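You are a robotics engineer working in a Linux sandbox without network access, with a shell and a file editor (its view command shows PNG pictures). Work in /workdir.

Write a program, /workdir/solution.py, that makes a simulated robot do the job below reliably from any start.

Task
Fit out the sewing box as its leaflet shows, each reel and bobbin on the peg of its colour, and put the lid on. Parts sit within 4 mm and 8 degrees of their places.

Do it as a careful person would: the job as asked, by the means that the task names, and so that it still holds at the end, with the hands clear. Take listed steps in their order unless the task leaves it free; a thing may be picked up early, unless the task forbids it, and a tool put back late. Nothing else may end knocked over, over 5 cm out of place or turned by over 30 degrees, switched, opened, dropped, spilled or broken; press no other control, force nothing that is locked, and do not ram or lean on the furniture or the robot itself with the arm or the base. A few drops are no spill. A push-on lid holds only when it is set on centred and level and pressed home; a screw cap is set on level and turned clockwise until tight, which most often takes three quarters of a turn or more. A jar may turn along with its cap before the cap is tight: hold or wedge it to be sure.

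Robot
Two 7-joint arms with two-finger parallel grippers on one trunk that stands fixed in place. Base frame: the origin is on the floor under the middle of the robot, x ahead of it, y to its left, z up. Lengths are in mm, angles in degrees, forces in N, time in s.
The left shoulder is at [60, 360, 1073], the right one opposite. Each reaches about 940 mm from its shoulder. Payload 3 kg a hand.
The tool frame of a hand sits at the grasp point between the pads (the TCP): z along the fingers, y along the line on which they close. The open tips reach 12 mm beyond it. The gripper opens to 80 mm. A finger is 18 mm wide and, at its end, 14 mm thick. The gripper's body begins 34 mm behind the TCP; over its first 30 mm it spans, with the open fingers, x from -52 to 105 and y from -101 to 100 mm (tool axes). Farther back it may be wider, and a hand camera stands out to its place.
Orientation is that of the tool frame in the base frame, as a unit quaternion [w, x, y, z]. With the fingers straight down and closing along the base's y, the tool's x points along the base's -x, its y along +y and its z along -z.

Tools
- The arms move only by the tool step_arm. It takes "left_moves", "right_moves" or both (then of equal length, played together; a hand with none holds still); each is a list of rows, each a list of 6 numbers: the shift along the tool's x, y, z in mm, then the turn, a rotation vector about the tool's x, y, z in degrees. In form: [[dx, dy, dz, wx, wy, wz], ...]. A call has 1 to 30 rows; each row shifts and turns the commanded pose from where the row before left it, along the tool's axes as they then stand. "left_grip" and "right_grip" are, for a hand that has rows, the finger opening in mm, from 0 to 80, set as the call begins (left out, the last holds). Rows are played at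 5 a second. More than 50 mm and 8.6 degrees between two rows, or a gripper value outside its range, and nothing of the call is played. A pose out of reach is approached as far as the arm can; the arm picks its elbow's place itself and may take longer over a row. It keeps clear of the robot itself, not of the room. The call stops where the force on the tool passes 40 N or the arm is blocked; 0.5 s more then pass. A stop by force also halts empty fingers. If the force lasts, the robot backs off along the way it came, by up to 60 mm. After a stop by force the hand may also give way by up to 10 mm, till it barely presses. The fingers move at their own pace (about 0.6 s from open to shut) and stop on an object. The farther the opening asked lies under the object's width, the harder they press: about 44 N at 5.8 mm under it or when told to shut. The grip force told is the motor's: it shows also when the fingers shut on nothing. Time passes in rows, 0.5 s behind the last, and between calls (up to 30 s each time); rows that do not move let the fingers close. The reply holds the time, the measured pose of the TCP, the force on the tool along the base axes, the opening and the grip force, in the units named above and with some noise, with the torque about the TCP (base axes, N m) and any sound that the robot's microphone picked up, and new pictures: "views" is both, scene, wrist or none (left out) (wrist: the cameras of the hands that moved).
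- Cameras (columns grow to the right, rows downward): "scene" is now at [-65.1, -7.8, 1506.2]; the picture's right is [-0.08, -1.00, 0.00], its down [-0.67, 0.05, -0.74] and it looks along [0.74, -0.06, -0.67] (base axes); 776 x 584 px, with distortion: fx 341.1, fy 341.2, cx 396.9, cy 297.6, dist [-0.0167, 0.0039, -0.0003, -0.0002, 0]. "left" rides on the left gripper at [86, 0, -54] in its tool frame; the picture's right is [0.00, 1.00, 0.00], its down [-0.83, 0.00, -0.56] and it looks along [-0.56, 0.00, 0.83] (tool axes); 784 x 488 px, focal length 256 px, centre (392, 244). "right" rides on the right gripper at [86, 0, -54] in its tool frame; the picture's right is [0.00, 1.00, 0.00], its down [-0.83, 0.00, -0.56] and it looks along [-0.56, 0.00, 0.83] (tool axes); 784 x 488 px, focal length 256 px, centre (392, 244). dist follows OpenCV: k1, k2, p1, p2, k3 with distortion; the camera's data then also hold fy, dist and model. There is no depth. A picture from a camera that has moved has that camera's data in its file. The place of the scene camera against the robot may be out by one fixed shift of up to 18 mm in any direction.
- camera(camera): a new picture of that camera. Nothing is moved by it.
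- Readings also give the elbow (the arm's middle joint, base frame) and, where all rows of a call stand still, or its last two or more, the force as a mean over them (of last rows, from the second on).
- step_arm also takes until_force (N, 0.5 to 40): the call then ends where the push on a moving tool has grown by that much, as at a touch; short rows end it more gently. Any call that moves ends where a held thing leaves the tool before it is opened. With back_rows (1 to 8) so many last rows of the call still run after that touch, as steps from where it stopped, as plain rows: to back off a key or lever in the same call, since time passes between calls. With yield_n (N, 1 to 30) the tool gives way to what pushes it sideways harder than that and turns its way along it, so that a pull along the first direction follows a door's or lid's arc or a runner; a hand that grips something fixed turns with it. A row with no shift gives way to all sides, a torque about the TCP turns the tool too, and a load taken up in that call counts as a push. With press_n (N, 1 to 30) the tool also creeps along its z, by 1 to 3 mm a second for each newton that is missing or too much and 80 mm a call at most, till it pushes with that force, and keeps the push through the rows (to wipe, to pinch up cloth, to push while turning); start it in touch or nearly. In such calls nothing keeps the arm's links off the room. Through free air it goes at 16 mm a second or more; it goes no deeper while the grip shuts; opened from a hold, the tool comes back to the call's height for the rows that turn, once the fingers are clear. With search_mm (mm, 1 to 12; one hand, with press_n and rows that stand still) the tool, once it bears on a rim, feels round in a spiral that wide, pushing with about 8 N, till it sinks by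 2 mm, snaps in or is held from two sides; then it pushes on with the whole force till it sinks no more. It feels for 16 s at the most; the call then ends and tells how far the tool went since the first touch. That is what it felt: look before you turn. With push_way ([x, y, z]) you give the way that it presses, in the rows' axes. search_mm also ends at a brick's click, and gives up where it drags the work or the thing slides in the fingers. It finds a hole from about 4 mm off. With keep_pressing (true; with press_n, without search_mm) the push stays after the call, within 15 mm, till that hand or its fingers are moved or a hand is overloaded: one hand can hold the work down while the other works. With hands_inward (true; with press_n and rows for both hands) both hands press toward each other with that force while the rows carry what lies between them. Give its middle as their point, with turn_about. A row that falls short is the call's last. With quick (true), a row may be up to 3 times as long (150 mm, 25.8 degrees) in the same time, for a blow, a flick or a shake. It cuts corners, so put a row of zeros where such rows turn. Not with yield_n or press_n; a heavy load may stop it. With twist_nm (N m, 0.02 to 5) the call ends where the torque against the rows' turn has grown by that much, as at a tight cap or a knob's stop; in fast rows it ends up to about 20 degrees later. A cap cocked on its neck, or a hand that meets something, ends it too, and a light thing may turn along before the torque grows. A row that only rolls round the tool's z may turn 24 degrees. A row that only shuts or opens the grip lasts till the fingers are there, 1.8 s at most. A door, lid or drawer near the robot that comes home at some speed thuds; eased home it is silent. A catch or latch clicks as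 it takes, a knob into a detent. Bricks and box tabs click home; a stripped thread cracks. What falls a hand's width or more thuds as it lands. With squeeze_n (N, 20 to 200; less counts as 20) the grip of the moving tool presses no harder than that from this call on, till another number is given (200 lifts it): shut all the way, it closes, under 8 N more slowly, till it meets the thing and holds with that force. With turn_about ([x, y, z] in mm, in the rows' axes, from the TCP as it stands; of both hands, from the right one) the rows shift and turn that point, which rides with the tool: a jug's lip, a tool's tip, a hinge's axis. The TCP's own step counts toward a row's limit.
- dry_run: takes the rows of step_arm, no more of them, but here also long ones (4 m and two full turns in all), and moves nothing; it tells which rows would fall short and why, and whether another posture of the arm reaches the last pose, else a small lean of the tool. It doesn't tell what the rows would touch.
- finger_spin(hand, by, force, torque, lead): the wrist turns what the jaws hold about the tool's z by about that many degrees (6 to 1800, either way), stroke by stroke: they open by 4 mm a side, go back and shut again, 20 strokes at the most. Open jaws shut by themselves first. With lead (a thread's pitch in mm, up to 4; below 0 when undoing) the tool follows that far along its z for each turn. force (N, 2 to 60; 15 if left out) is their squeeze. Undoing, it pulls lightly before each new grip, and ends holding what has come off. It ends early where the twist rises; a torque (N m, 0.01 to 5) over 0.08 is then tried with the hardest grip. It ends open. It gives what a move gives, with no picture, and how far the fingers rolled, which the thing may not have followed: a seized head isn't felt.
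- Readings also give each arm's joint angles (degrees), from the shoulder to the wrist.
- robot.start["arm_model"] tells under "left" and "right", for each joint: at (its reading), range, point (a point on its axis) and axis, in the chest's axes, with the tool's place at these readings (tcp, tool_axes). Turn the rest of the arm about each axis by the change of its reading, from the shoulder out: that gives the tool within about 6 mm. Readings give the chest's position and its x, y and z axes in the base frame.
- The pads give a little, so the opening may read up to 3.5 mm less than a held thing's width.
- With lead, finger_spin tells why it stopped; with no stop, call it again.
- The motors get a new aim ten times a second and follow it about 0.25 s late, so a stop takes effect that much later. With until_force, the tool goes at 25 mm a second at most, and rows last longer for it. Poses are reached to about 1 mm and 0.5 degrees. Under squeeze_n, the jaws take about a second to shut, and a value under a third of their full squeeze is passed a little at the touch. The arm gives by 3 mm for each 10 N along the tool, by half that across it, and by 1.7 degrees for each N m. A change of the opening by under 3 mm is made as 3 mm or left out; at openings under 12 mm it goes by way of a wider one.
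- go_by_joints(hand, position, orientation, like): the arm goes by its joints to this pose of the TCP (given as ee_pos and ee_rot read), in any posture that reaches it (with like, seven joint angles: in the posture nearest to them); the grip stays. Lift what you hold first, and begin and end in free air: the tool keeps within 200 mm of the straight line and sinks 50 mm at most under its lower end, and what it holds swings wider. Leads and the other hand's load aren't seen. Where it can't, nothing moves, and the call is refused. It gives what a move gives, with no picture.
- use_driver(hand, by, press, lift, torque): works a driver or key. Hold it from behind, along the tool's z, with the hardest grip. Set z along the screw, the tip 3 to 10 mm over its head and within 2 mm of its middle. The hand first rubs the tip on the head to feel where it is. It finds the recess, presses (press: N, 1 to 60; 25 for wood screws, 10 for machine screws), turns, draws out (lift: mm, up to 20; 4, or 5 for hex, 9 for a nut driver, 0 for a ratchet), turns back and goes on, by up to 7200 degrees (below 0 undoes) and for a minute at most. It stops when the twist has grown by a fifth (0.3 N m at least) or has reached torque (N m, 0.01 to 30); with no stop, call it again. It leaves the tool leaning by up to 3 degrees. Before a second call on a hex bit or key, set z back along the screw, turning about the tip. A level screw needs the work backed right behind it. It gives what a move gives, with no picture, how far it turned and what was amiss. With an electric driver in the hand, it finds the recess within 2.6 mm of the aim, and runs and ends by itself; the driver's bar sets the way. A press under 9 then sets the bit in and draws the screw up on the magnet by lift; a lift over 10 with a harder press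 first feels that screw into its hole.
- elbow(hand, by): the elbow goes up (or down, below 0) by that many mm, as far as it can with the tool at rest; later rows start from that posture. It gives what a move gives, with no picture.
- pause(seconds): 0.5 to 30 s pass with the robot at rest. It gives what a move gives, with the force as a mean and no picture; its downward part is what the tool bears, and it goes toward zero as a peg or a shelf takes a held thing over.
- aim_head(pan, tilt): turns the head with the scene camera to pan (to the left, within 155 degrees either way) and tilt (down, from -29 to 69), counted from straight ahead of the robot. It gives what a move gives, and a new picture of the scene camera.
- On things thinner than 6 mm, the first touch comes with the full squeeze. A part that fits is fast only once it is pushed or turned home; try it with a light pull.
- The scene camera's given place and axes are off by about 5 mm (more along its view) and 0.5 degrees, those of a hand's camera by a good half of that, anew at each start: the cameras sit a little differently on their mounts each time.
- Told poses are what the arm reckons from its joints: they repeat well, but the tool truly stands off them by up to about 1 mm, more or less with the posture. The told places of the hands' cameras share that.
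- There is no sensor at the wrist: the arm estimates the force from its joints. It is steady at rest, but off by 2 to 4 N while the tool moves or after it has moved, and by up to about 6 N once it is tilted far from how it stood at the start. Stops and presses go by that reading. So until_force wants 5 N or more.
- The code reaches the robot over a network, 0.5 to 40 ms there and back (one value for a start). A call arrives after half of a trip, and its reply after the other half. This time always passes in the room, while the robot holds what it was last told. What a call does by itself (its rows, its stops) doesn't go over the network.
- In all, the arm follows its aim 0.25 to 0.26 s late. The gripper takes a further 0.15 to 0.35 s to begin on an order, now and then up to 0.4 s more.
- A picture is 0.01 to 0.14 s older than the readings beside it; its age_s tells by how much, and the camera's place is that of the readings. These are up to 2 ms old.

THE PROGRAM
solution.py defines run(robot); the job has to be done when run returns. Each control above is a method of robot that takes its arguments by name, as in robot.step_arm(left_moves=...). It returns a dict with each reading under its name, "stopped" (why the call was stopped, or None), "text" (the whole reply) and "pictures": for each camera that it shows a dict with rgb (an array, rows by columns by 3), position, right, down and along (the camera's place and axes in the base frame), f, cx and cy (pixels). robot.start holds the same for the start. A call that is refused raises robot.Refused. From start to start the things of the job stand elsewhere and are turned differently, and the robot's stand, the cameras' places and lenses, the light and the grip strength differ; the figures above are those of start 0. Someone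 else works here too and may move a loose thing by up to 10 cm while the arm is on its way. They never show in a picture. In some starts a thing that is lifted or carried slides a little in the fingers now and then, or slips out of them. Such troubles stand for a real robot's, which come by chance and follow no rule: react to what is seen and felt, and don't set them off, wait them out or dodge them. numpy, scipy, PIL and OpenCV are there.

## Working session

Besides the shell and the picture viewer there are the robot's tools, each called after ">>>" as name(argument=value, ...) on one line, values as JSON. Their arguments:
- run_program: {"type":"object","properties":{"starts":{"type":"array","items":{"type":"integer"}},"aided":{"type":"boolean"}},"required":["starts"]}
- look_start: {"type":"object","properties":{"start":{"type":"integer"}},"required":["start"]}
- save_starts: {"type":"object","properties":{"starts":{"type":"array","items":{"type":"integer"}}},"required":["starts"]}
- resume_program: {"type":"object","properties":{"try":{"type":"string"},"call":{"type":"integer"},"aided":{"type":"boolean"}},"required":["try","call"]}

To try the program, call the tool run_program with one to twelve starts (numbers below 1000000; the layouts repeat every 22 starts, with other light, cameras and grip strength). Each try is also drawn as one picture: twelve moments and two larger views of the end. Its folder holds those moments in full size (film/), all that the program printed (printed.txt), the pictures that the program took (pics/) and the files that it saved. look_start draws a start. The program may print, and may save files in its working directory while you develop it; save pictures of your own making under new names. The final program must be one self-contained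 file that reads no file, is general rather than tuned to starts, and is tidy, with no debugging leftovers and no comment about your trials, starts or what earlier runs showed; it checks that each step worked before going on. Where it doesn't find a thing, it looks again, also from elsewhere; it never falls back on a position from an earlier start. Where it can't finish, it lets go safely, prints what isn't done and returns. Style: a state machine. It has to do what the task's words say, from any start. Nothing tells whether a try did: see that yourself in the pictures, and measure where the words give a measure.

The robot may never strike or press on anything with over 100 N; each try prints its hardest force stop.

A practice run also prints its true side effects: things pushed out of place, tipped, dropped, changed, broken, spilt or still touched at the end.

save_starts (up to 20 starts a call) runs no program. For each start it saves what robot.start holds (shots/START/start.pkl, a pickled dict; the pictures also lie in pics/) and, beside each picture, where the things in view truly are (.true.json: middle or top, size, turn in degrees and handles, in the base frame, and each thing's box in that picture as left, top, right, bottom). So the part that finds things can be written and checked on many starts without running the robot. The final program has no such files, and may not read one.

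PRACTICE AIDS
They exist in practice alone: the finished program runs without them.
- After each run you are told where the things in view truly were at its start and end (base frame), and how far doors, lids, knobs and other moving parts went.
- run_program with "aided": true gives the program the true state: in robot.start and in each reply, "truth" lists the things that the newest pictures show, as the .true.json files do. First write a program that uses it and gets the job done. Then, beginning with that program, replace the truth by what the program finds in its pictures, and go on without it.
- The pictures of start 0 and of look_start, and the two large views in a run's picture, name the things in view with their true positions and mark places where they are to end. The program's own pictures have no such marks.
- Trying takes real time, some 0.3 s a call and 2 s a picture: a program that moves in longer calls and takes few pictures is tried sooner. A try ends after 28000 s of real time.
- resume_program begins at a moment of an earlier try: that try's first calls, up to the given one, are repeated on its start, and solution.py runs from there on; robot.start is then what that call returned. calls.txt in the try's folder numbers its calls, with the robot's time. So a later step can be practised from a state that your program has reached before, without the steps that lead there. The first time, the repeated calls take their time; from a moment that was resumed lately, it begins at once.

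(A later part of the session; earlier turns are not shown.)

View /workdir/tmp/a.png

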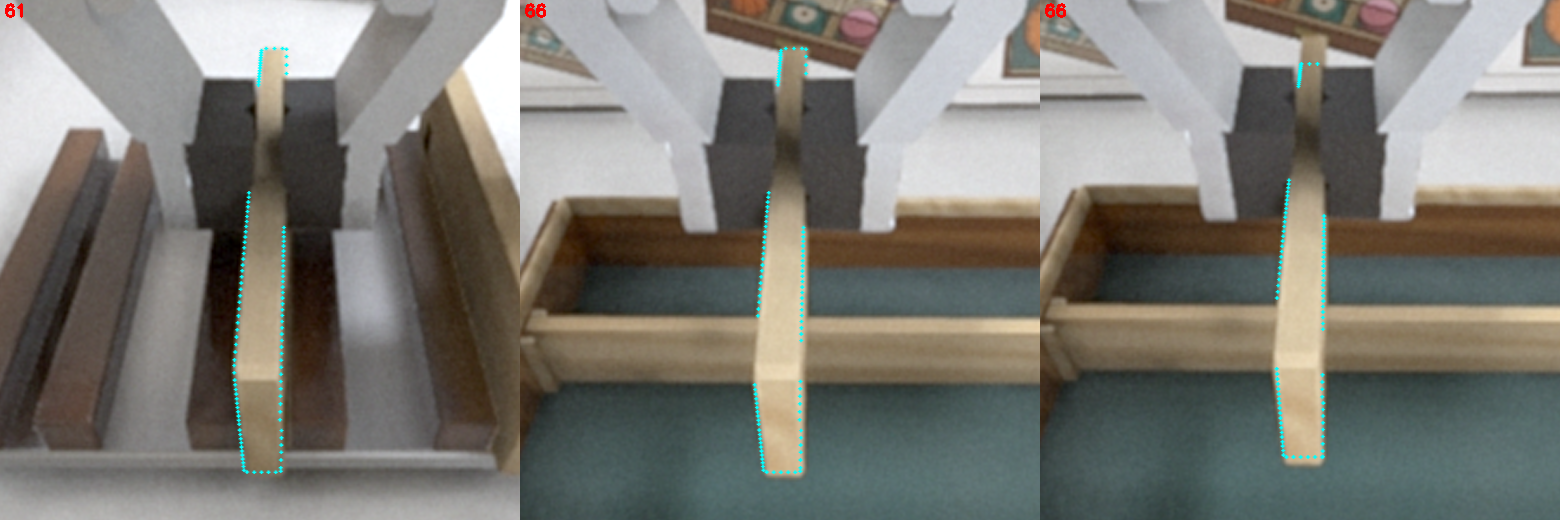

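```bash
cd /workdir; rm -rf tmp/src_v6; cp -r src tmp/src_v6; wc -l src/*.py; cat tmp/build.sh; cat src/p0_head.py
```

```text
   20 src/p0_head.py
  116 src/p1_geometry.py
  187 src/p2_models.py
  190 src/p3_vision.py
  301 src/p4_finding.py
  172 src/p5_arm.py
  256 src/p6_planning.py
  627 src/p7_job.py
 1869 total
#!/bin/bash
cd /workdir; cat src/p[0-9]_*.py > tmp/sol.py; cat tmp/sol.py tmp/devtail.py > tmp/soldev.py
[ "$1" = dev ] && sed "s/^_CFG = {}/_CFG = dict($2)/" tmp/soldev.py > solution.py
[ "$1" = final ] && cp tmp/sol.py solution.py
python -m py_compile tmp/soldev.py
"""Fits out the sewing box as its leaflet shows and puts the lid on.

Every thing is modelled as a few coloured convex solids. The hand cameras find the things by
colour and fit the outlines of these solids to the pictures; the same solids tell which grips
keep the hand clear. A state machine takes the parts in the leaflet's order.
Lengths are in mm, angles in degrees, poses are 4 x 4 matrices in the base frame.
"""
import collections
import contextlib
import copy
import dataclasses
import functools
import itertools

import cv2
import numpy as np
from scipy import ndimage
from scipy.spatial import ConvexHull
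from scipy.spatial.transform import Rotation
```

```bash
cd /workdir; cat src/p7_job.py | head -420
```

```text
# ---------------------------------------------------------------- the job

TABLE_GUESS = 740.0
SURVEY = ((645, 280, 965, 0), (765, 330, 925, 0), (700, 340, 925, -45), (703, 68, 925, -15))
SECOND_SURVEY = ((620, 130, 940, 30), (760, 180, 900, -10), (680, 450, 920, 15), (560, 200, 900, -20))
CLOSE_SURVEY = ((-20, 70, -25), (40, 0, 0), (-20, -70, 25))
SEARCH_ORDER = ('box', 'lid', 'rack', 'holder', 'button tin', 'tape measure', 'pincushion', 'needle case',
                *(colour + ' reel' for colour in PEGS), 'thimble', *(colour + ' bobbin' for colour in PEGS))
SEEN = 0.42           # the share of its outline that shows a thing to be where it is expected
FOUND = 0.56          # how well a thing has to be seen where it is not expected
FOUND_AGAIN = 0.62    # the same for a part that may lie any way
SURE = 0.8            # how well a part has to be seen to need no second look
SEATED = 3.3          # how far a part may be from its place
CENTRED = 2.1         # how far a loose part may be from it without being moved again
DRAW_LIMIT = 42.0     # how far the box may be drawn toward the robot
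NUDGES = ((0, 0), (1, 0), (-1, 0), (0, 1), (0, -1))
TRIES = 14


class Slipped(Exception):
    """The part has left the fingers."""


class Job:
    """The state machine: each state is a method that gives the next state."""

    def __init__(self, robot):
        self.arms = [Arm(robot, 'left'), Arm(robot, 'right')]
        self.models = {name: Thing(name, solids) for name, solids in catalogue().items()}
        self.steps = leaflet()
        self.things, self.fitted, self.lifted, self.tries = {}, [], set(), collections.Counter()
        self.table, self.ground = TABLE_GUESS, np.full(MAP, TABLE_GUESS + 80, np.float32)
        self.box_start = self.extent = None
        self.arm = self.part = self.plan = self.receiver = self.seat = None
        self.hold = self.sight = self.held_shape = self.offered = None
        self.levels = []

    # ------------------------------------------------------------ what is where

    @property
    def step(self):
        return self.steps[self.part.name]

    def others(self, *things):
        names = [thing.name for thing in things]
        return [thing for name, thing in self.things.items() if name not in names]

    def assembly(self):
        return [self.things[name] for name in ('box', *self.fitted)]

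    def next_step(self):
        return next((name for name in self.steps if name not in self.fitted), None)

    def due(self, part):
        """Tells whether the part can have got to its place."""
        return part.name == self.next_step() and part.name in self.lifted

    def seat_of(self, part):
        step = self.steps[part.name]
        return self.things[step.receiver].pose @ step.seat

    def map_ground(self):
        corners = np.vstack([thing.corners() for thing in self.others()])
        self.extent = corners if self.extent is None else np.vstack([self.extent, corners])
        self.ground = ground_map(self.extent, self.table)

    def room_to_draw(self):
        """How far the box can still be drawn toward the robot, and the thing that it then comes up to."""
        box, loose = self.things['box'], self.others(*self.assembly())
        left = int(DRAW_LIMIT - norm((box.place - self.box_start)[:2]))
        for distance in range(left):
            points = apply(pose(-distance - 1) @ box.pose, box.skin)
            points = points[points[:, 0] < points[:, 0].min() + 15]
            for thing in loose:
                if gap(points, [thing]) < 6:
                    return distance, thing
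        return max(left, 0), None

    def plans(self, part, grip, targets):
        return plans(part, grip, targets, self.others(part), self.arms, self.ground)

    def plan_fitting(self, part, giver=None):
        """How a hand can take the part, as it stands or from the giver's hand, and fit it; or None."""
        step, others = self.steps[part.name], self.others(part, giver) + [giver] if giver else self.others(part)
        arms = [arm for arm in self.arms if not giver or arm.side != giver.name]
        return next(plans(part, step.grip, [step.grip.twins(self.seat_of(part))], others, arms, self.ground, step.fall), None)

    def table_targets(self, part, turn):
        """Targets on bare table in front of the box, at which the part lies turned over by this angle."""
        box = self.things['box']
        drawn = box.at(pose(self.box_start[0] - DRAW_LIMIT - box.place[0]) @ box.pose)
        spins = range(0, 360, 20) if part.round and turn % 180 == 0 else (0,)
        ways = np.array([pose(yaw=spin) @ part.rest(turn + lean, self.table) for lean in part.leans(turn) for spin in spins])
        targets = []
        for turned in (pose(yaw=yaw) @ ways for yaw in (range(0, 360, 45) if len(spins) == 1 else (0,))):
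            spots = free_spots(part, turned[0], self.others(part) + [drawn], self.ground, apply(drawn.pose, (-130, 0, 0)))
            targets += [spot @ turned for spot in itertools.islice(spots, 4)]
        return targets

    def set_asides(self, part):
        return self.plans(part, self.steps[part.name].grip, self.table_targets(part, 0))

    def turnovers(self, part):
        """The ways for one hand to hold a flat divider up on its edge for the other, the best first."""
        end, found = min(part.size[1] / 2 - 9, 40), []
        for arm, heading, offset in itertools.product(self.arms, ALONG, (end, -end)):
            grip = edge_grip(part, -90 * np.sign(part.pose[2, 0]), (heading,), (offset,))
            for plan in itertools.islice(plans(part, grip, [part.pose[None]], self.others(part), [arm], self.ground), 1):
                offer = max(arm.offers, key=lambda tool: (tool @ inverse(plan.hold))[2, 2])
                plan.goal = offer @ inverse(plan.hold)
                taking = self.plan_fitting(part.at(plan.goal), Thing(arm.side, hand_solids(22), offer))
                if taking:
                    found.append((plan.cost + taking.cost, plan))
        return [plan for _, plan in sorted(found, key=first)]

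    def relays(self, part, turns):
        """Moves onto bare table, from where the part can be fitted or at least be brought to an earlier turn."""
        for k, turn in enumerate(turns):
            targets = self.table_targets(part, turn)
            for grip in grips(part, self.steps[part.name]):
                for plan in self.plans(part, grip, targets):
                    rested = part.at(plan.rest)
                    if (self.plan_fitting(rested) if rested.upright else
                            part.name in SLOTS and self.turnovers(rested) or any(self.relays(rested, turns[:k]))):
                        yield plan

    def remedies(self, part):
        """Moves, of the part or of others, that may help where no one grip takes the part to its place."""
        step, seat, blocker = self.steps[part.name], self.seat_of(part), self.room_to_draw()[1]
        loose = [thing for thing in self.others(part, *self.assembly())
                 if thing.name in self.steps and not self.tries[thing.name, part.name]]
        if step.loose and lean_of(part.pose) < 45 and norm((part.place - seat[:3, 3])[:2]) < 25:
            turn = yaw_of(seat @ inverse(part.pose)) * (step.grip.symmetry == 360)
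            goal = screw([*(seat - part.pose)[:2, 3], 0, 0, 0, turn], part.pose[:3, 3]) @ part.pose
            yield from self.plans(part, fingertips(part), [goal[None]])
        if part.name in SLOTS and not part.upright:
            yield from self.turnovers(part)
        if part.name in SLOTS and part.upright and blocker in loose:
            yield from self.set_asides(blocker)
        yield from self.relays(part, part.turns)
        if part.upright and blocker in loose:
            yield from self.set_asides(blocker)
        for goal in roomier(part, self.others(part), self.arms, self.ground):
            yield from self.plans(part, fingertips(part), [goal[None]])
        for thing in sorted(loose, key=lambda thing: norm(thing.place - part.place)):
            if norm(thing.place - part.place) < 120 and thing.name not in SLOTS:
                yield from self.set_asides(thing)

    # ------------------------------------------------------------ moving

    def holding(self):
        return 0.6 * self.plan.grip.width - 1 < self.arm.opening < self.plan.grip.width + 4

    def mind_part(self):
        if self.hold is not None:
            self.part.pose = self.arm.pose @ inverse(self.hold)
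            if not self.holding():
                raise Slipped

    def move(self, *poses, **options):
        """Tells whether nothing stopped the arm."""
        free = self.arm.follow(poses, **options)
        self.mind_part()
        return free

    def use(self, arm):
        """Sends the arm last used home, if another is to work or if its shoulder has wound up."""
        if self.arm and (self.arm is not arm or max(abs(self.arm.joints[0]), abs(self.arm.joints[2])) > 100):
            self.travel(self.arm.home, 80)
            self.arm.swing(self.arm.home)
        self.arm = arm

    def arm_near(self, point):
        return self.arms[int(point[1] < 0)] if abs(point[1]) > 100 else self.arm

    def travel(self, goal, opening=None, land=True):
        """Goes up, over whatever stands in the way, and, if it is to land, all the way down to the goal."""
        arm = self.arm
        path, points = arm.path(goal), hand_skin(round(max(arm.opening, opening or 0)))
        if self.hold is None:
            heights = relief(self.others(), np.maximum(self.ground, self.table + 40), 15) + 15
        else:
            heights = relief(self.others(self.part), self.ground, 15) + 10
            points = np.vstack([points, apply(inverse(self.hold), thinned(self.part.skin, 5))])
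        levels = ndimage.maximum_filter1d(path[:, 2, 3] + rise_needed(heights, path, points), 5)
        levels = np.minimum(np.maximum.accumulate(levels), np.maximum.accumulate(levels[::-1])[::-1])
        path[:, 2, 3] = np.maximum(path[:, 2, 3], levels)
        if not ((path[0, 2, 3] < arm.pose[2, 3] + 1 or self.move(path[0], stride=15))
                and self.move(*path[1:], opening=opening)
                and (not land or path[-1, 2, 3] < goal[2, 3] + 1 or self.move(goal, until_force=12))):
            raise Hindered

    def tool_at(self, x, y, z, roll=0, pitch=0):
        """The tool pose that holds the part this far from where it is to go, in the receiver's axes."""
        base, seat = (self.receiver.pose, self.seat) if self.receiver else (np.eye(4), self.plan.goal)
        return base @ screw([x, y, z, roll, pitch, 0], seat[:3, 3]) @ seat @ self.hold

    def entry(self):
        return self.step.entry if self.receiver else 8.0

    # ------------------------------------------------------------ looking

    def look(self):
        view = self.arm.look()
        self.mind_part()
        return view

    def look_around(self, arm, viewpoints):
        self.use(arm)
        views = []
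        for x, y, z, yaw in viewpoints:
            self.travel(arm.drawn_in(tool_pose((x, y * arm.sign, z), yaw * arm.sign, 0)), 80, land=False)
            views.append(self.look())
        return views

    def circle(self, point):
        """Looks at the point from all sides."""
        arm = self.arm_near(point)
        yaws = arm.sign * arm.bearing(point) - 45 + np.linspace(125, -125, 5)
        x, y, z = point[0], point[1] * arm.sign, self.table + 150
        return self.look_around(arm, [(*apply(pose(x, y, z, yaw), (-50, 0, 0)), yaw) for yaw in yaws])

    def place(self, thing, at):
        """Takes note of where a thing is, and with a part of the box of all that is in it."""
        change = at @ inverse(thing.pose)
        for moved in self.assembly() if thing in self.assembly() else [thing]:
            moved.pose = change @ moved.pose

    def locate(self, thing, views, shift, rise=0.0):
        """Corrects where a thing is, looking wider if it matches poorly. Tells whether it is seen."""
        drift = self.things['box'].pose[2, 3] - self.table if thing in self.assembly() else 0
        near, far = (thing.at(raised(thing.pose, -drift)) for _ in range(2))
        best = (fit(near, views, self.others(), thing.freedoms(shift, rise)), near)
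        if best[0] < 0.65:
            best = max(best, (fit(far, views, self.others(), thing.freedoms(5, rise)) - 0.08, far), key=first)
        seen = best[0] > SEEN and presence(best[1], views, self.others()) > 0.4
        if seen:
            self.place(thing, best[1].pose)
        if seen and thing.name == 'box':
            self.levels.append(thing.pose[2, 3])
            self.table = np.median(self.levels)
        return seen

    def locate_box(self, thing, views):
        """Locates the box or the rack in it, however far the box has been moved. Tells whether it is seen."""
        box = self.things['box']
        if self.locate(thing, views, 2, 1) or presence(thing, views, self.others()) > 0.6:
            return True
        score, at = search(box, views, self.others(*self.assembly()), self.table)
        if score > FOUND:
            self.place(box, at @ pose(yaw=180 * (abs(yaw_of(inverse(at) @ box.pose)) > 90)))
        return score > FOUND

    def sits(self, part, views):
        """Tells whether the part is seen at its place. The lid hides the box, but is only down if it is on."""
        step = self.steps[part.name]
        if not step.press:
            self.locate(self.things[step.receiver], views, 1, 1)
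        trial = part.at(self.seat_of(part))
        seated = trial.place
        support = fit(trial, views, self.others(), part.freedoms(1.5, 1.5, min(120 / part.size.max(), 2)))
        if support < 0.35 or presence(trial, views, self.others()) < 0.58:
            return False
        if step.press:
            return trial.pose[2, 3] < self.table + step.seat[2, 3] + 1.9
        if step.loose and self.tries[part.name] < 3 and norm((trial.place - seated)[:2]) > CENTRED:
            return False
        return norm(trial.place - seated) < SEATED and lean_of(trial.pose) < 6

    def enter(self, name, at, views):
        """Takes note of a thing that has been found."""
        known = self.things.get(name)
        thing = self.things[name] = self.models[name].at(at)
        if name == 'box':
            fit(thing, nearest_views(views, thing.place), [], thing.freedoms(2, 4))
            self.table = thing.pose[2, 3]
        elif name == 'lid' and abs(yaw_of(at)) > 90:
            thing.pose = at @ pose(yaw=180)
        elif name == 'tape measure' and thing.upright:
            thing.pose = at @ pose(yaw=yaw_of(inverse(at) @ known.pose) if known else 0)
            thing.pose = thing.pose @ pose(yaw=tab_heading(thing, nearest_views(views, thing.place, 5)))
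        elif name == 'holder':
            thing.solids = holder_solids(False)
            for divider, x in SLOTS.items():
                self.things[divider] = self.models[divider].at(at @ pose(x, 0, SLOT_FLOOR))

    def find_all(self, views):
        """Searches the views for all things, standing on the table. Gives the names of those that are not found."""
        self.things = {}
        for name in SEARCH_ORDER:
            score, at = search(self.models[name], views, self.others(), self.table)
            if score > FOUND:
                self.enter(name, at, views)
        return [name for name in SEARCH_ORDER if name not in self.things]

    def find_again(self, part, views):
        """Searches the views for a part, lying any way and anywhere. Gives how well it is seen, and its pose."""
        others = self.others(part)
        best = (0.0, part.pose) if part.name in SLOTS else search(part, views, others, self.table)
        return best if best[0] > SURE else max(best, hunt(part, views, others, self.table), key=first)

    def review_neighbours(self, part, views):
        """Corrects where the things around a lost part are, since it may have struck them."""
        for thing in self.others(part, *self.assembly()[1:]):
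            if norm(thing.place - part.place) < 130 and not self.locate(thing, nearest_views(views, thing.place), 2):
                score, at = self.find_again(thing, views) if thing.name in self.steps else (0, None)
                if score > SURE:
                    self.enter(thing.name, at, views)

    def sight_in_hand(self, view, start, scale=1.0):
        """Fits the held part to the view, beginning at this pose. Gives the share of its outline that is seen,
        and its pose in the tool frame."""
        tool, across, trial = self.arm.pose, self.arm.pose[:3, 1], self.held_shape.at(start)
        along, spin = np.cross(across, (0, 0, 1)), 0.0 if trial.round and trial.upright else 0.5
        freedoms = np.array([(0, 0, 1.5, 0, 0, 0), (*0.4 * along, 0, 0, 0), (*0.3 * across, 0, 0, 0),
                             (0, 0, 0, *1.5 * across), (0, 0, 0, *0.4 * along), (0, 0, 0, 0, 0, spin)])
        return fit(trial, [view], self.others(), scale * freedoms, 1.5, tool[:3, 3]), inverse(tool) @ trial.pose

    def follow_slide(self, view):
        """Takes note of how the part has moved between the fingers, if it clearly has."""
        tool, (support, before) = self.arm.pose, self.sight
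        unmoved = self.sight_in_hand(view, tool @ before, 0.05)[0]
        if unmoved < 0.85 * support:
            swing = min(1500 / norm(self.part.corners() - tool[:3, 3]).max(), 20)
            slides = [screw([0, 0, -sink, *angle * tool[:3, 1]], tool[:3, 3])
                      for sink in (0, 4, 8) for angle in np.linspace(-swing, swing, 7)]
            best = max((self.sight_in_hand(view, slide @ tool @ before) for slide in slides), key=first)
            if best[0] > max(unmoved + 0.15, 0.6 * support):
                self.hold, self.sight = self.hold @ before @ inverse(best[1]), best
                self.mind_part()

    # ------------------------------------------------------------ states

    def survey(self):
        for self.arm in self.arms:
            self.arm.swing(self.arm.home)
            self.travel(self.arm.home, 80)
        self.arm, views = None, []
        for arm in self.arms:
            views += self.look_around(arm, SURVEY)
            arm.calibrate(views[-len(SURVEY):])
        missing = self.find_all(views)
        if missing:
            for arm in self.arms[::-1]:
                views += self.look_around(arm, SECOND_SURVEY)
            missing = self.find_all(views)
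        if missing:
            return self.give_up(f'not found: {", ".join(missing)}')
        self.box_start = self.things['box'].place
        self.map_ground()
        return self.choose

    def choose(self):
        name = self.next_step()
        if name is None:
            return self.finish
        all_upright = all(thing.upright for thing in self.others())
        if 'thimble' not in self.fitted and all_upright and self.tries['draw'] < 5 and self.room_to_draw()[0] >= 6:
            return self.draw_box
        self.tries[name] += 1
        if self.tries[name] > TRIES:
            return self.give_up(f'the {name} would not go in')
        self.part, self.receiver = self.things[name], self.things[self.steps[name].receiver]
        self.plan = self.plan_fitting(self.part) if self.part.upright or name in SLOTS else None
        return self.approach if self.plan else self.make_way

    def make_way(self):
        """No one grip takes the part to its place: first moves it, or what is in its way."""
        wanted = self.part
        for self.plan in self.remedies(wanted):
            self.part, self.receiver = self.plan.part, None
            self.tries[self.part.name, wanted.name] += 1
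            return self.approach
        return self.give_up(f'no grip takes the {wanted.name} to its place')

    def draw_box(self):
        """Hooks the fingers behind the front wall and draws the box closer, so that the hands reach all of it."""
        self.tries['draw'] += 1
        box, distance, points = self.things['box'], self.room_to_draw()[0], hand_skin(30)
        hooks = np.array([tool_pose((-45, 0, LIP_TOP + 5), yaw, tilt) for yaw in (0, 180) for tilt in range(-20, 21, 5)])
        costs = np.abs(angles_of(hooks)[1]) / 5
        for things, shift in ((self.others(), 0), (self.others(*self.assembly()), distance + 10)):
            reliefs = {margin: relief(things, self.ground, margin) for margin in MARGINS}
            costs = costs + rate_poses(pose(-shift) @ box.pose @ hooks, self.arms, reliefs, points)[0]
        if np.isinf(costs.min()):
            return self.choose
        arm, k = np.unravel_index(costs.argmin(), costs.shape)
        fingers = apply(hooks[k], points)
        play = fingers[fingers[:, 2] < LIP_TOP, 0].min() + INSIDE[0]
        self.use(self.arms[arm])
        self.travel(raised(box.pose @ hooks[k], 70), 30)
        view = self.look()
        if not self.locate(box, [view], 2, 1):
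            self.locate_box(box, [view])
        elif self.move(box.pose @ hooks[k], until_force=8):
            start = self.arm.pose
            self.move(pose(-distance - play) @ start, stride=4, until_force=20)
            for thing in self.assembly():
                thing.pose = pose(min(self.arm.pose[0, 3] - start[0, 3] + play, 0)) @ thing.pose
            self.move(pose(4) @ self.arm.pose)
        self.move(raised(self.arm.pose, 80))
        self.locate(box, [self.look()], 3, 1)
        return self.choose

    def approach(self):
        """Comes down on the part, and looks twice on the way."""
        part, hold = self.part, self.plan.hold
        part.pose = self.plan.start
        self.use(self.plan.arm)
        self.travel(raised(part.pose @ hold, 80), self.plan.opening)
        views = [self.look()]
        if not self.locate(part, views, 3):
            return self.back_off
        above = np.clip(part.corners()[:, 2].max() + 16 - (part.pose @ hold)[2, 3], 10, 35)
        if not self.move(raised(part.pose @ hold, above), until_force=10):
            return self.back_off
        views.append(self.look())
        if presence(part, views[1:], self.others()) < 0.4 or not self.locate(part, views, 1, 1):
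```

```bash
cd /workdir; cat src/p7_job.py | tail -n +420
```

```text
        if presence(part, views[1:], self.others()) < 0.4 or not self.locate(part, views, 1, 1):
            return self.back_off
        self.move(raised(part.pose @ hold, above - 3))
        self.move(part.pose @ hold, stride=3, until_force=8)
        if norm(self.arm.pose[:3, 3] - (part.pose @ hold)[:3, 3]) > 3:
            return self.back_off
        return self.grasp if self.plan.grip.width else self.drag

    def drag(self):
        """Presses on the part and draws it along."""
        arm, part, goal = self.arm, self.part, self.plan.goal
        self.move(raised(arm.pose, -25), stride=1, until_force=5)
        end = goal @ inverse(self.plan.start) @ arm.aim
        self.move(*[arm.aim] * 6, end, stride=max(norm((end - arm.aim)[:3, 3]) / 20, 1.5), press_n=5)
        arm.aim = arm.pose.copy()
        self.move(raised(arm.pose, 20), stride=4)
        self.move(raised(arm.pose, 60), opening=80)
        part.pose = goal
        return self.check

    def back_off(self):
        self.hold = None
        self.arm.shunned.append(self.plan.start @ self.plan.hold)
        self.move(raised(self.arm.pose, 60), stride=10)
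        return self.lay_down if self.offered else self.search_again

    def grasp(self):
        part, arm = self.part, self.arm
        arm.grip(0, squeeze_n=20 if self.step.soft else 200)
        if not self.holding():
            arm.grip(self.plan.opening)
            return self.back_off
        if self.offered:
            giver = self.offered.arm
            giver.grip(40)
            giver.follow([giver.pose @ pose(z=-110)], stride=15)
            giver.withdraw()
            self.offered = None
            del self.things[giver.side]
        view, across = self.look(), arm.pose[:3, 1]
        part.pose = pose(*across * (across @ (arm.pose[:3, 3] - (part.pose @ self.plan.hold)[:3, 3]))) @ part.pose
        self.held_shape = part.squashed((arm.opening + 1) / self.plan.grip.width) if self.step.soft else part
        fit(self.held_shape, [view], self.others(), [(*0.4 * across, 0, 0, 0), *part.freedoms(0.3)], 1, arm.pose[:3, 3])
        self.plan.start = part.pose = self.held_shape.pose
        self.hold, self.sight = inverse(part.pose) @ arm.pose, self.sight_in_hand(view, part.pose)
        self.lifted.add(part.name)
        self.seat = inverse(self.receiver.pose) @ self.plan.goal if self.receiver else None
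        return self.offer if self.plan.goal[2, 3] > self.table + 150 else self.carry

    def offer(self):
        """Holds a divider that lay flat up on its edge, for the other hand to take."""
        arm, part = self.arm, self.part
        self.move(raised(arm.pose, 15), stride=4)
        self.move(raised(arm.pose, self.plan.goal[2, 3] - arm.pose[2, 3]))
        there = arm.reach_out(self.plan.goal @ self.plan.hold)
        self.mind_part()
        self.things[arm.side] = arm.hand(arm.side)
        self.offered, self.plan = self.plan, self.plan_fitting(part, self.things[arm.side]) if there else None
        self.hold, self.receiver = None, self.things['box']
        if not self.plan:
            return self.lay_down
        self.arm = self.plan.arm
        return self.approach

    def lay_down(self):
        """The other hand could not take the divider: it goes back to where it lay."""
        self.plan, self.offered = self.offered, None
        self.use(self.plan.arm)
        del self.things[self.arm.side]
        self.arm.withdraw()
        self.part.pose = self.plan.start
        self.travel(raised(self.part.pose @ self.plan.hold, 3))
        self.arm.grip(self.plan.opening)
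        return self.back_off

    def carry(self):
        self.move(raised(self.arm.pose, 15), stride=4)
        self.travel(self.tool_at(0, 0, self.entry() + 40))
        self.tries['insert'] = 0
        return self.align

    def align(self):
        """Looks from two heights, and brings the part just over its place."""
        self.move(self.tool_at(0, 0, self.entry() + 40), stride=10, until_force=10)
        views = [self.look()]
        self.follow_slide(views[0])
        if self.receiver and not self.locate_box(self.receiver, views):
            return self.put_back
        if norm((self.tool_at(0, 0, 0) - self.arm.pose)[:2, 3]) > 15:
            return self.carry
        self.move(self.tool_at(0, 0, self.entry() + 8), stride=10, until_force=10)
        views.append(self.look())
        self.follow_slide(views[1])
        if self.receiver and not self.step.press:
            self.locate(self.receiver, views, 0.7, 1)
        return self.insert

    def insert(self):
        """Lowers the part by feel. Where it catches, aims again, each time a little to another side."""
        arm, entry, fall = self.arm, self.entry(), self.plan.fall
        nudge = pose(*apply(pose(yaw=angles_of(arm.pose)[0]), (*NUDGES[self.tries['insert']], 0)))
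        lead = self.receiver and self.step.lead or ((0, 0, entry + 3), (0, 0, max(entry - 10, fall)))
        way = [nudge @ self.tool_at(*mark) for mark in (*lead, (0, 0, fall))]
        self.move(way[0])
        if self.move(*way[1:-1], stride=1.3, until_force=8):
            self.move(way[-1], stride=2.5, until_force=8)
        self.tries['insert'] += 1
        shortfall = arm.pose[2, 3] - way[-1][2, 3]
        if shortfall < 2.4 + 0.4 * self.tries['insert'] or not self.receiver and self.tries['insert'] > 2:
            return self.release
        self.move(raised(arm.pose, way[0][2, 3] + 5 - arm.pose[2, 3]), stride=3)
        return self.align if self.tries['insert'] < len(NUDGES) else self.put_back

    def put_back(self):
        """The part will not go in as it is held: takes it back to where it stood, for a new grip."""
        self.arm.shunned.append(self.plan.goal @ self.plan.hold)
        self.receiver, self.plan.goal, self.plan.fall = None, self.plan.start, 0.0
        return self.carry

    def release(self):
        arm = self.arm
        if self.receiver and self.step.press:
            self.move(raised(arm.pose, -9), stride=1.2, until_force=self.step.press)
            self.move(raised(arm.pose, 0.5))
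        self.part.pose = self.tool_at(0, 0, 0) @ inverse(self.hold)
        self.hold = None
        arm.grip(self.plan.opening)
        self.move(raised(arm.pose, 30), stride=5)
        self.move(raised(arm.pose, 45), opening=80)
        return self.check

    def check(self):
        if self.plan.grip is not self.step.grip:
            return self.search_again
        views = [self.look()]
        if norm(self.part.place - self.part.at(self.seat_of(self.part)).place) < 20:
            return self.accept if self.sits(self.part, views) else self.search_again
        return self.choose if self.locate(self.part, views, 2) else self.search_again

    def accept(self):
        self.part.pose = self.seat_of(self.part)
        self.fitted.append(self.part.name)
        for arm in self.arms:
            arm.shunned.clear()
        return self.choose

    def search_again(self):
        """The part is not where it was thought to be: looks around there, then all over the table."""
        part, arm = self.part, self.arm_near(self.part.place)
        x, y = np.clip(part.place[0], 600, 750), part.place[1] * arm.sign
        for arms, viewpoints in (([arm], [(x + dx, y + dy, 900, yaw) for dx, dy, yaw in CLOSE_SURVEY]),
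                                 (self.arms, SURVEY), (self.arms, SECOND_SURVEY)):
            views = [view for arm in arms for view in self.look_around(arm, viewpoints)]
            self.review_neighbours(part, views)
            if self.due(part) and self.sits(part, nearest_views(views, self.seat_of(part)[:3, 3])):
                return self.accept
            score, at = self.find_again(part, views)
            if score > SEEN and (score < SURE or not part.at(at).upright or part.name == 'tape measure'):
                views = self.circle(part.at(at).place)
                score, at = self.find_again(part.at(at), views)
            if score > FOUND_AGAIN:
                self.enter(part.name, at, views)
                self.map_ground()
                return self.choose
        return self.give_up(f'not found: {part.name}')

    def retreat(self):
        """Something unforeseen has stopped the arm: lifts the hand clear, and begins the step anew."""
        self.tries['retreat'] += 1
        if self.tries['retreat'] > 4 or self.extent is None:
            return self.give_up('the arm is hindered')
        self.move(raised(self.arm.pose, 50), stride=10)
        if self.offered:
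            return self.lay_down
        if self.hold is None and self.plan:
            self.arm.shunned.append(self.plan.start @ self.plan.hold)
        return self.choose if self.hold is None else self.put_back

    def give_up(self, reason):
        print(f'Stopped, {reason}. Not done: {", ".join(name for name in self.steps if name not in self.fitted)}.')
        return self.finish

    def finish(self):
        """Sets down whatever is still held, and takes the hand away."""
        arm = self.arm
        if self.hold is not None:
            self.hold = None
            with contextlib.suppress(Hindered):
                self.move(raised(arm.pose, self.table + 12 - arm.pose[2, 3]), stride=5, until_force=6)
            arm.grip(self.plan.opening)
            self.move(raised(arm.pose, 60), stride=10)
        self.travel(arm.home, 80)

    def advance(self, state):
        """Runs a state and gives the next one, which is a recovery if the state is cut short."""
        try:
            return state()
        except Slipped:
            return self.back_off
        except (Hindered, self.arms[0].robot.Refused):
            return None if state == self.finish else self.retreat


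def run(robot):
    job = Job(robot)
    state = job.survey
    while state:
        state = job.advance(state)
```

```bash
cd /workdir; cat src/p1_geometry.py src/p2_models.py
```

```text
# ---------------------------------------------------------------- poses and solids

def pose(x=0.0, y=0.0, z=0.0, yaw=0.0):
    return screw([x, y, z, 0, 0, yaw])


def screw(motion, pivot=(0, 0, 0)):
    """The pose that turns by motion[3:] about the pivot and then shifts by motion[:3]."""
    T = np.eye(4)
    T[:3, :3] = Rotation.from_rotvec(np.array(motion[3:], float), degrees=True).as_matrix()
    T[:3, 3] = np.add(motion[:3], pivot) - T[:3, :3] @ pivot
    return T


def apply(T, points):
    return np.asarray(points, float) @ T[:3, :3].T + T[:3, 3]


def inverse(T):
    return np.linalg.inv(T)


def rotation_of(T):
    return Rotation.from_matrix(T[:3, :3]).as_rotvec(degrees=True)


def yaw_of(T):
    return np.degrees(np.arctan2(T[1, 0] - T[0, 1], T[0, 0] + T[1, 1]))


def lean_of(T):
    return np.degrees(np.arccos(np.clip(T[2, 2], -1, 1)))


def wrap(angle):
    return (angle + 180) % 360 - 180


def norm(vectors):
    return np.linalg.norm(vectors, axis=-1)


def first(pair):
    return pair[0]


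class Solid:
    """A convex solid of one stuff."""

    def __init__(self, corners, stuff):
        hull = ConvexHull(corners)
        self.stuff, self.corners, self.triangles = stuff, hull.points, hull.simplices
        self.centre = self.corners.mean(0)
        self.radius = norm(self.corners - self.centre).max()
        self.planes, face = np.unique(hull.equations.round(5) + 0.0, axis=0, return_inverse=True)
        face = face.ravel()
        self.edges = np.array([(*np.delete(triangle, k), face[i], face[j])
                               for i, triangle in enumerate(hull.simplices)
                               for k, j in enumerate(hull.neighbors[i]) if face[i] < face[j]])

    def outline(self, eye):
        """Both ends of the edges that bound the solid as seen from the eye."""
        front = self.planes[:, :3] @ eye + self.planes[:, 3] > 0
        edges = self.edges[front[self.edges[:, 2]] != front[self.edges[:, 3]]]
        return self.corners[edges[:, 0]], self.corners[edges[:, 1]]

    def hit(self, eye, rays):
        """How far the unit rays go till they enter the solid."""
        reach = np.full(len(rays), np.inf)
        aim = self.centre - eye
        near = np.flatnonzero(aim @ aim - (rays @ aim) ** 2 < self.radius ** 2)
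        if len(near):
            slope = rays[near] @ self.planes[:, :3].T + 1e-12
            t = -(self.planes[:, :3] @ eye + self.planes[:, 3]) / slope
            enter, leave = np.where(slope < 0, t, -np.inf).max(1), np.where(slope > 0, t, np.inf).min(1)
            reach[near] = np.where((enter < leave) & (enter > 0), enter, np.inf)
        return reach

    def distance(self, points):
        return (points @ self.planes[:, :3].T + self.planes[:, 3]).max(-1)

    def skin(self, spacing=2.5):
        """Points spread over the surface."""
        points = []
        for a, b, c in self.corners[self.triangles]:
            n = int(max(norm(a - b), norm(b - c), norm(c - a)) / spacing) + 1
            i, j = np.nonzero(np.add.outer(np.arange(n + 1), np.arange(n + 1)) <= n)
            points.append(a + np.outer(i / n, b - a) + np.outer(j / n, c - a))
        return thinned(np.vstack(points), spacing)


def thinned(points, spacing):
    return points[np.unique(np.round(points / spacing), axis=0, return_index=True)[1]]


def block(xs, ys, zs, stuff):
    return Solid(np.array(list(itertools.product(xs, ys, zs)), float), stuff)


def turned(profile, stuff, x=0.0, y=0.0):
    """A solid turned about an upright axis from its (radius, height) profile."""
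    angles = np.radians(np.arange(0, 360, 15))
    return Solid(np.vstack([np.c_[x + 1.005 * r * np.cos(angles), y + 1.005 * r * np.sin(angles), np.full(24, z)]
                            for r, z in profile]), stuff)


def drum(radius, low, high, stuff, x=0.0, y=0.0):
    return turned([(radius, low), (radius, high)], stuff, x, y)


def frame(outer, inner, zs, stuff):
    """Four walls between two rectangles, each given by its half sizes."""
    return [wall for s in (1, -1) for wall in (
        block((s * inner[0], s * outer[0]), (-outer[1], outer[1]), zs, stuff),
        block((-outer[0], outer[0]), (s * inner[1], s * outer[1]), zs, stuff))]


# ---------------------------------------------------------------- what the things look like

# Colours against the white of the table.
STUFF = {
    'table': (0.85, 0.85, 0.85), 'label': (0.92, 0.92, 0.9), 'finger': (0.65, 0.65, 0.66), 'pad': (0.21, 0.21, 0.21),
    'walnut': (0.39, 0.27, 0.18), 'beech': (0.76, 0.63, 0.47), 'felt': (0.33, 0.41, 0.41), 'rail': (0.3, 0.23, 0.18),
    'glass': (0.45, 0.44, 0.41), 'hole': (0.17, 0.13, 0.1), 'socket': (0.3, 0.24, 0.17), 'brass': (0.64, 0.5, 0.2),
    'red': (0.62, 0.21, 0.21), 'yellow': (0.78, 0.65, 0.2), 'green': (0.23, 0.44, 0.29), 'blue': (0.22, 0.33, 0.59),
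    'purple': (0.42, 0.28, 0.54), 'orange': (0.75, 0.4, 0.19), 'teal': (0.19, 0.43, 0.44), 'pink': (0.85, 0.5, 0.66),
}
PEGS = {'red': 64.0, 'yellow': 32.0, 'green': -32.0, 'blue': -64.0}
FLOOR, WALL_TOP, LIP_TOP, BOARD, SOCKET = 8.0, 30.0, 35.0, 14.0, 10.0
SLOTS, SLOT_FLOOR = {'long divider': 34.0, 'first short divider': 0.0, 'second short divider': -34.0}, 4.0
INSIDE = (64.0, 113.2)
CROSS_X, GROOVE_Y, RACK_X, POST_Y = 13.6, 38.2, 44.0, 96.0


def box_solids():
    ribs = [block((CROSS_X + k * 3.1, CROSS_X + k * 6.4), (s * 109, s * 113), (FLOOR, 28), 'beech')
            for s in (1, -1) for k in (1, -1)]
    ribs += [block((-64, -60), (s * GROOVE_Y + k * 3.1, s * GROOVE_Y + k * 6.4), (FLOOR, 28), 'beech')
             for s in (1, -1) for k in (1, -1)]
    return (frame((72, 121.5), INSIDE, (0, WALL_TOP), 'walnut')
            + frame((67.3, 116.4), (63.7, 112.7), (WALL_TOP, LIP_TOP), 'beech')
            + [block((-64, 64), (-113.2, 113.2), (0, FLOOR), 'felt')] + ribs)


def lid_solids():
    return frame((72, 121.5), (67, 116.4), (0, 54), 'walnut') + [
        block((-67, 67), (-116.4, 116.4), (51, 54.05), 'glass'),
        turned([(10, 54), (6, 64)], 'walnut'), turned([(11.5, 64.5), (11.5, 75), (9.5, 77.5)], 'walnut')]


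def divider_solids(half, notches, notched, whole):
    def piece(ys, zs):
        return Solid(np.array([(x, np.clip(y, bevel - half, half - bevel), np.clip(z, 1 - bevel, 21 + bevel))
                               for x, y, z, bevel in itertools.product((-2.5, 2.5), ys, zs, (0, 1))]), 'beech')
    ends = [-half, *[n + s * 3.1 for n in notches for s in (-1, 1)], half]
    return [piece((-half, half), whole)] + [piece(ends[i:i + 2], notched) for i in range(0, len(ends), 2)]


def holder_solids(filled):
    solids = [block((x + s * 2.7, x + s * 10.7), (-38, 38), (2, 11), 'rail') for x in SLOTS.values() for s in (1, -1)]
    if filled:
        solids += [block((x - 2.5, x + 2.5), (-half, half), (SLOT_FLOOR, SLOT_FLOOR + 22), 'beech')
                   for x, half in zip(SLOTS.values(), (112.5, 44, 44))]
    return solids


def rack_solids():
    solids = [block((-18.8, 18.8), (-111.8, 111.8), (1, BOARD), 'beech'), drum(8.5, BOARD, BOARD + 0.1, 'socket', y=-POST_Y),
              drum(9.4, BOARD, 27, 'beech', y=POST_Y), drum(6, 27, 41, 'beech', y=POST_Y),
              drum(4.6, BOARD, 44, 'walnut'), turned([(7.8, 44), (7.8, 57.5), (5.8, 60)], 'walnut')]
    for colour, y in PEGS.items():
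        solids += [drum(14.6, BOARD, BOARD + 0.2, colour, y=y), turned([(3, BOARD), (3, 63), (1.8, 66)], 'beech', y=y)]
    return solids


def reel_solids(colour):
    return [turned([(11.5, 0), (12.2, 1), (11.9, 2.5)], 'beech'), drum(11.4, 2.5, 33.5, colour),
            turned([(11.9, 33.5), (12.2, 35), (11.5, 36)], 'beech'),
            drum(10.5, -0.05, 36.05, colour), drum(5, -0.1, 36.1, 'beech'), drum(3.6, -0.15, 36.15, 'hole')]


def bobbin_solids(colour):
    return [drum(10, 0, 1.3, colour), drum(9.1, 1.3, 10.7, colour), drum(10, 10.7, 12, colour),
            drum(3.4, -0.1, 12.1, 'hole')]


@functools.cache
def hand_solids(opening):
    """The fingers, the body, the camera and the wrist in the tool frame."""
    solids = []
    for s in (1, -1):
        def prism(stuff, *levels):
            return Solid(np.array([(0.6 + k * half, s * (opening / 2 + y), z)
                                   for half, ys, z in levels for y in ys for k in (1, -1)]), stuff)
        solids += [prism('pad', (10.1, (0.2, 8.2), -5.8), (7.0, (-0.5, 10.0), 10.2)),
                   prism('finger', (10.1, (8.2, 13.2), -5.8), (7.0, (10.0, 14.8), 10.2)),
                   prism('finger', (10.1, (8.2, 13.7), -5.8), (10.9, (17.9, 24.5), -23.6)),
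                   prism('finger', (10.9, (11.5, 24.5), -23.6), (9.5, (11.5, 25.0), -42)),
                   block((-9, 9), (s * opening / 2, s * (opening / 2 + 14.5)), (-6, 12), 'body')]
    body = [(s * x, y, z) for s in (1, -1) for y in (-102, 102) for x, z in ((21, -34), (31, -60), (31, -105))]
    camera = [(x, y, z) for y in (-14, 14) for x, z in ((72, -60), (90, -49), (111, -71), (93, -85), (30, -105))]
    return solids + [Solid(np.array(body, float), 'body'), Solid(np.array(camera, float), 'body'),
                     block((-52, -28), (-16, 16), (-84, -44), 'body'), drum(46, -220, -105, 'body')]


def catalogue():
    shapes = {
        'box': box_solids(), 'lid': lid_solids(), 'rack': rack_solids(), 'holder': holder_solids(True),
        'long divider': divider_solids(112.5, (-GROOVE_Y, GROOVE_Y), (11, 22), (0, 11)),
        'first short divider': divider_solids(44, (-33.5,), (0, 11.5), (11.5, 22)),
        'second short divider': divider_solids(44, (-33.5,), (0, 11.5), (11.5, 22)),
        'needle case': [drum(7.3, 0, 33.4, 'purple'), drum(8, 33.4, 37.3, 'brass'),
                        turned([(7.8, 37.3), (7.9, 50), (6.8, 53), (3.9, 55), (1, 55.7)], 'purple')],
        'thimble': [drum(9.5, 0, 2, 'brass'), turned([(9, 2), (8.6, 14), (7.8, 19), (6.4, 22)], 'brass'),
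                    drum(6.5, -0.1, 0, 'hole')],
        'pincushion': [drum(26.5, 0, 9.5, 'beech'),
                       turned([(25.5, 9.5), (26, 17), (24.8, 26), (20.5, 32), (6, 35.5)], 'orange')],
        'tape measure': [turned([(24, 0), (25.6, 2), (25.6, 18), (24, 20)], 'teal'), drum(16, 20, 20.1, 'label'),
                         block((-28, -25), (-4, 4), (6, 14), 'finger')],
        'button tin': [drum(25.5, 0, 16, 'pink'), turned([(27, 16), (27, 25.5), (25.5, 27)], 'pink')],
    }
    for colour in PEGS:
        shapes[colour + ' reel'], shapes[colour + ' bobbin'] = reel_solids(colour), bobbin_solids(colour)
    return shapes


class Thing:
    """Solids at a pose. The turns about its y axis are those at which it can lie on a level surface."""

    def __init__(self, name, solids, at=None):
        self.name, self.solids, self.pose = name, solids, at
        self.round = name.split()[-1] not in ('box', 'lid', 'rack', 'holder', 'divider')
        self.sided, self.reversible = name in ('rack', 'holder'), name.split()[-1] in ('reel', 'bobbin')
        self.turns = (0, 90, 180) if self.round else {'rack': (0, 104, -104), 'lid': (0,)}.get(name, (0, 90, -90, 180))
        telling = {solid.stuff for solid in solids} - {'beech', 'label', 'hole', 'socket', 'finger', 'rail', 'glass'}
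        self.marks = telling - {'walnut', 'brass'} or telling or {'beech'}
        corners = np.vstack([solid.corners for solid in solids])
        self.size, self.centre = np.ptp(corners, axis=0), (corners.min(0) + corners.max(0)) / 2
        self.girths = np.array([np.delete(self.size, axis).max() for axis in range(3)])

    def at(self, T):
        twin = copy.copy(self)
        twin.pose = T
        return twin

    @property
    def place(self):
        return apply(self.pose, self.centre)

    @property
    def upright(self):
        return lean_of(self.pose) < 12

    def skin(self):
        return thinned(np.vstack([solid.skin() for solid in self.solids]), 2.5)

    def corners(self):
        return apply(self.pose, np.vstack([solid.corners for solid in self.solids]))

    def squashed(self, share):
        """The thing as it looks when pinched along its y axis to this share of its width."""
        scale = (share ** -0.2, share, 1)
        return Thing(self.name, [Solid(solid.corners * scale, solid.stuff) for solid in self.solids], self.pose)

    def rest(self, turn, level):
        """The pose, centred over the origin, in which the thing lies on this level once turned about its y axis."""
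        turned_over = self.at(screw([0, 0, 0, 0, turn, 0]))
        return pose(*-turned_over.place[:2], level - turned_over.corners()[:, 2].min()) @ turned_over.pose

    def leans(self, turn):
        """Further turns about its y axis, 0 first, from which it falls back to this one."""
        length, _, height = np.ptp(self.at(self.rest(turn, 0)).corners(), axis=0)
        return max(np.degrees(np.arctan2(length, height)) - 12, 0) * np.array([0, -0.4, 0.4, -0.7, 0.7, -1, 1])

    def flipped(self, axis):
        """The pose after half a turn about one of its own axes."""
        return self.pose @ screw([0, 0, 0, *180 * np.eye(3)[axis]], self.centre)

    def squared(self):
        """A pose in which it is all the same, but has its y axis level if it is round, and is up if it can be."""
        at = self.flipped(1) if self.reversible and self.pose[2, 2] < 0 else self.pose
        return at @ pose(yaw=np.degrees(np.arctan2(-at[2, 1], -at[2, 0]))) if self.round and at[2, 2] < 0.99 else at

    def levelled(self):
        """The pose once it is tipped onto the nearest of the sides that it can rest on."""
        at = self.squared()
        side = max((self.rest(turn, 0)[2, :3] for turn in self.turns), key=at[2, :3].dot)
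        tip = Rotation.align_vectors([0, 0, 1], at[:3, :3] @ side)[0].as_rotvec(degrees=True)
        return screw([0, 0, 0, *tip], self.place) @ at

    def leeway(self, level):
        """How far it can be from a rough pose, as rows of shift and turn. If level, it cannot tip."""
        axes = self.pose[:3, :3].T
        turns = np.eye(3)[2:] * 200 / self.size.max() if level else axes * 200 / self.girths[:, None]
        return np.block([[axes * (2 + self.size[:, None] / 40), 0 * axes], [0 * turns, np.clip(turns, -8, 8)]])

    def freedoms(self, shift, rise=0.0, lean=0.0):
        """How the thing can be out of place, as rows of shift and turn."""
        spin = 0.0 if self.round and abs(self.pose[2, 2]) > 0.97 else min(shift * 60 / self.size.max(), 8)
        rows = np.diag([shift, shift, rise, lean, lean, spin])
        return rows[rows.any(1)]
```

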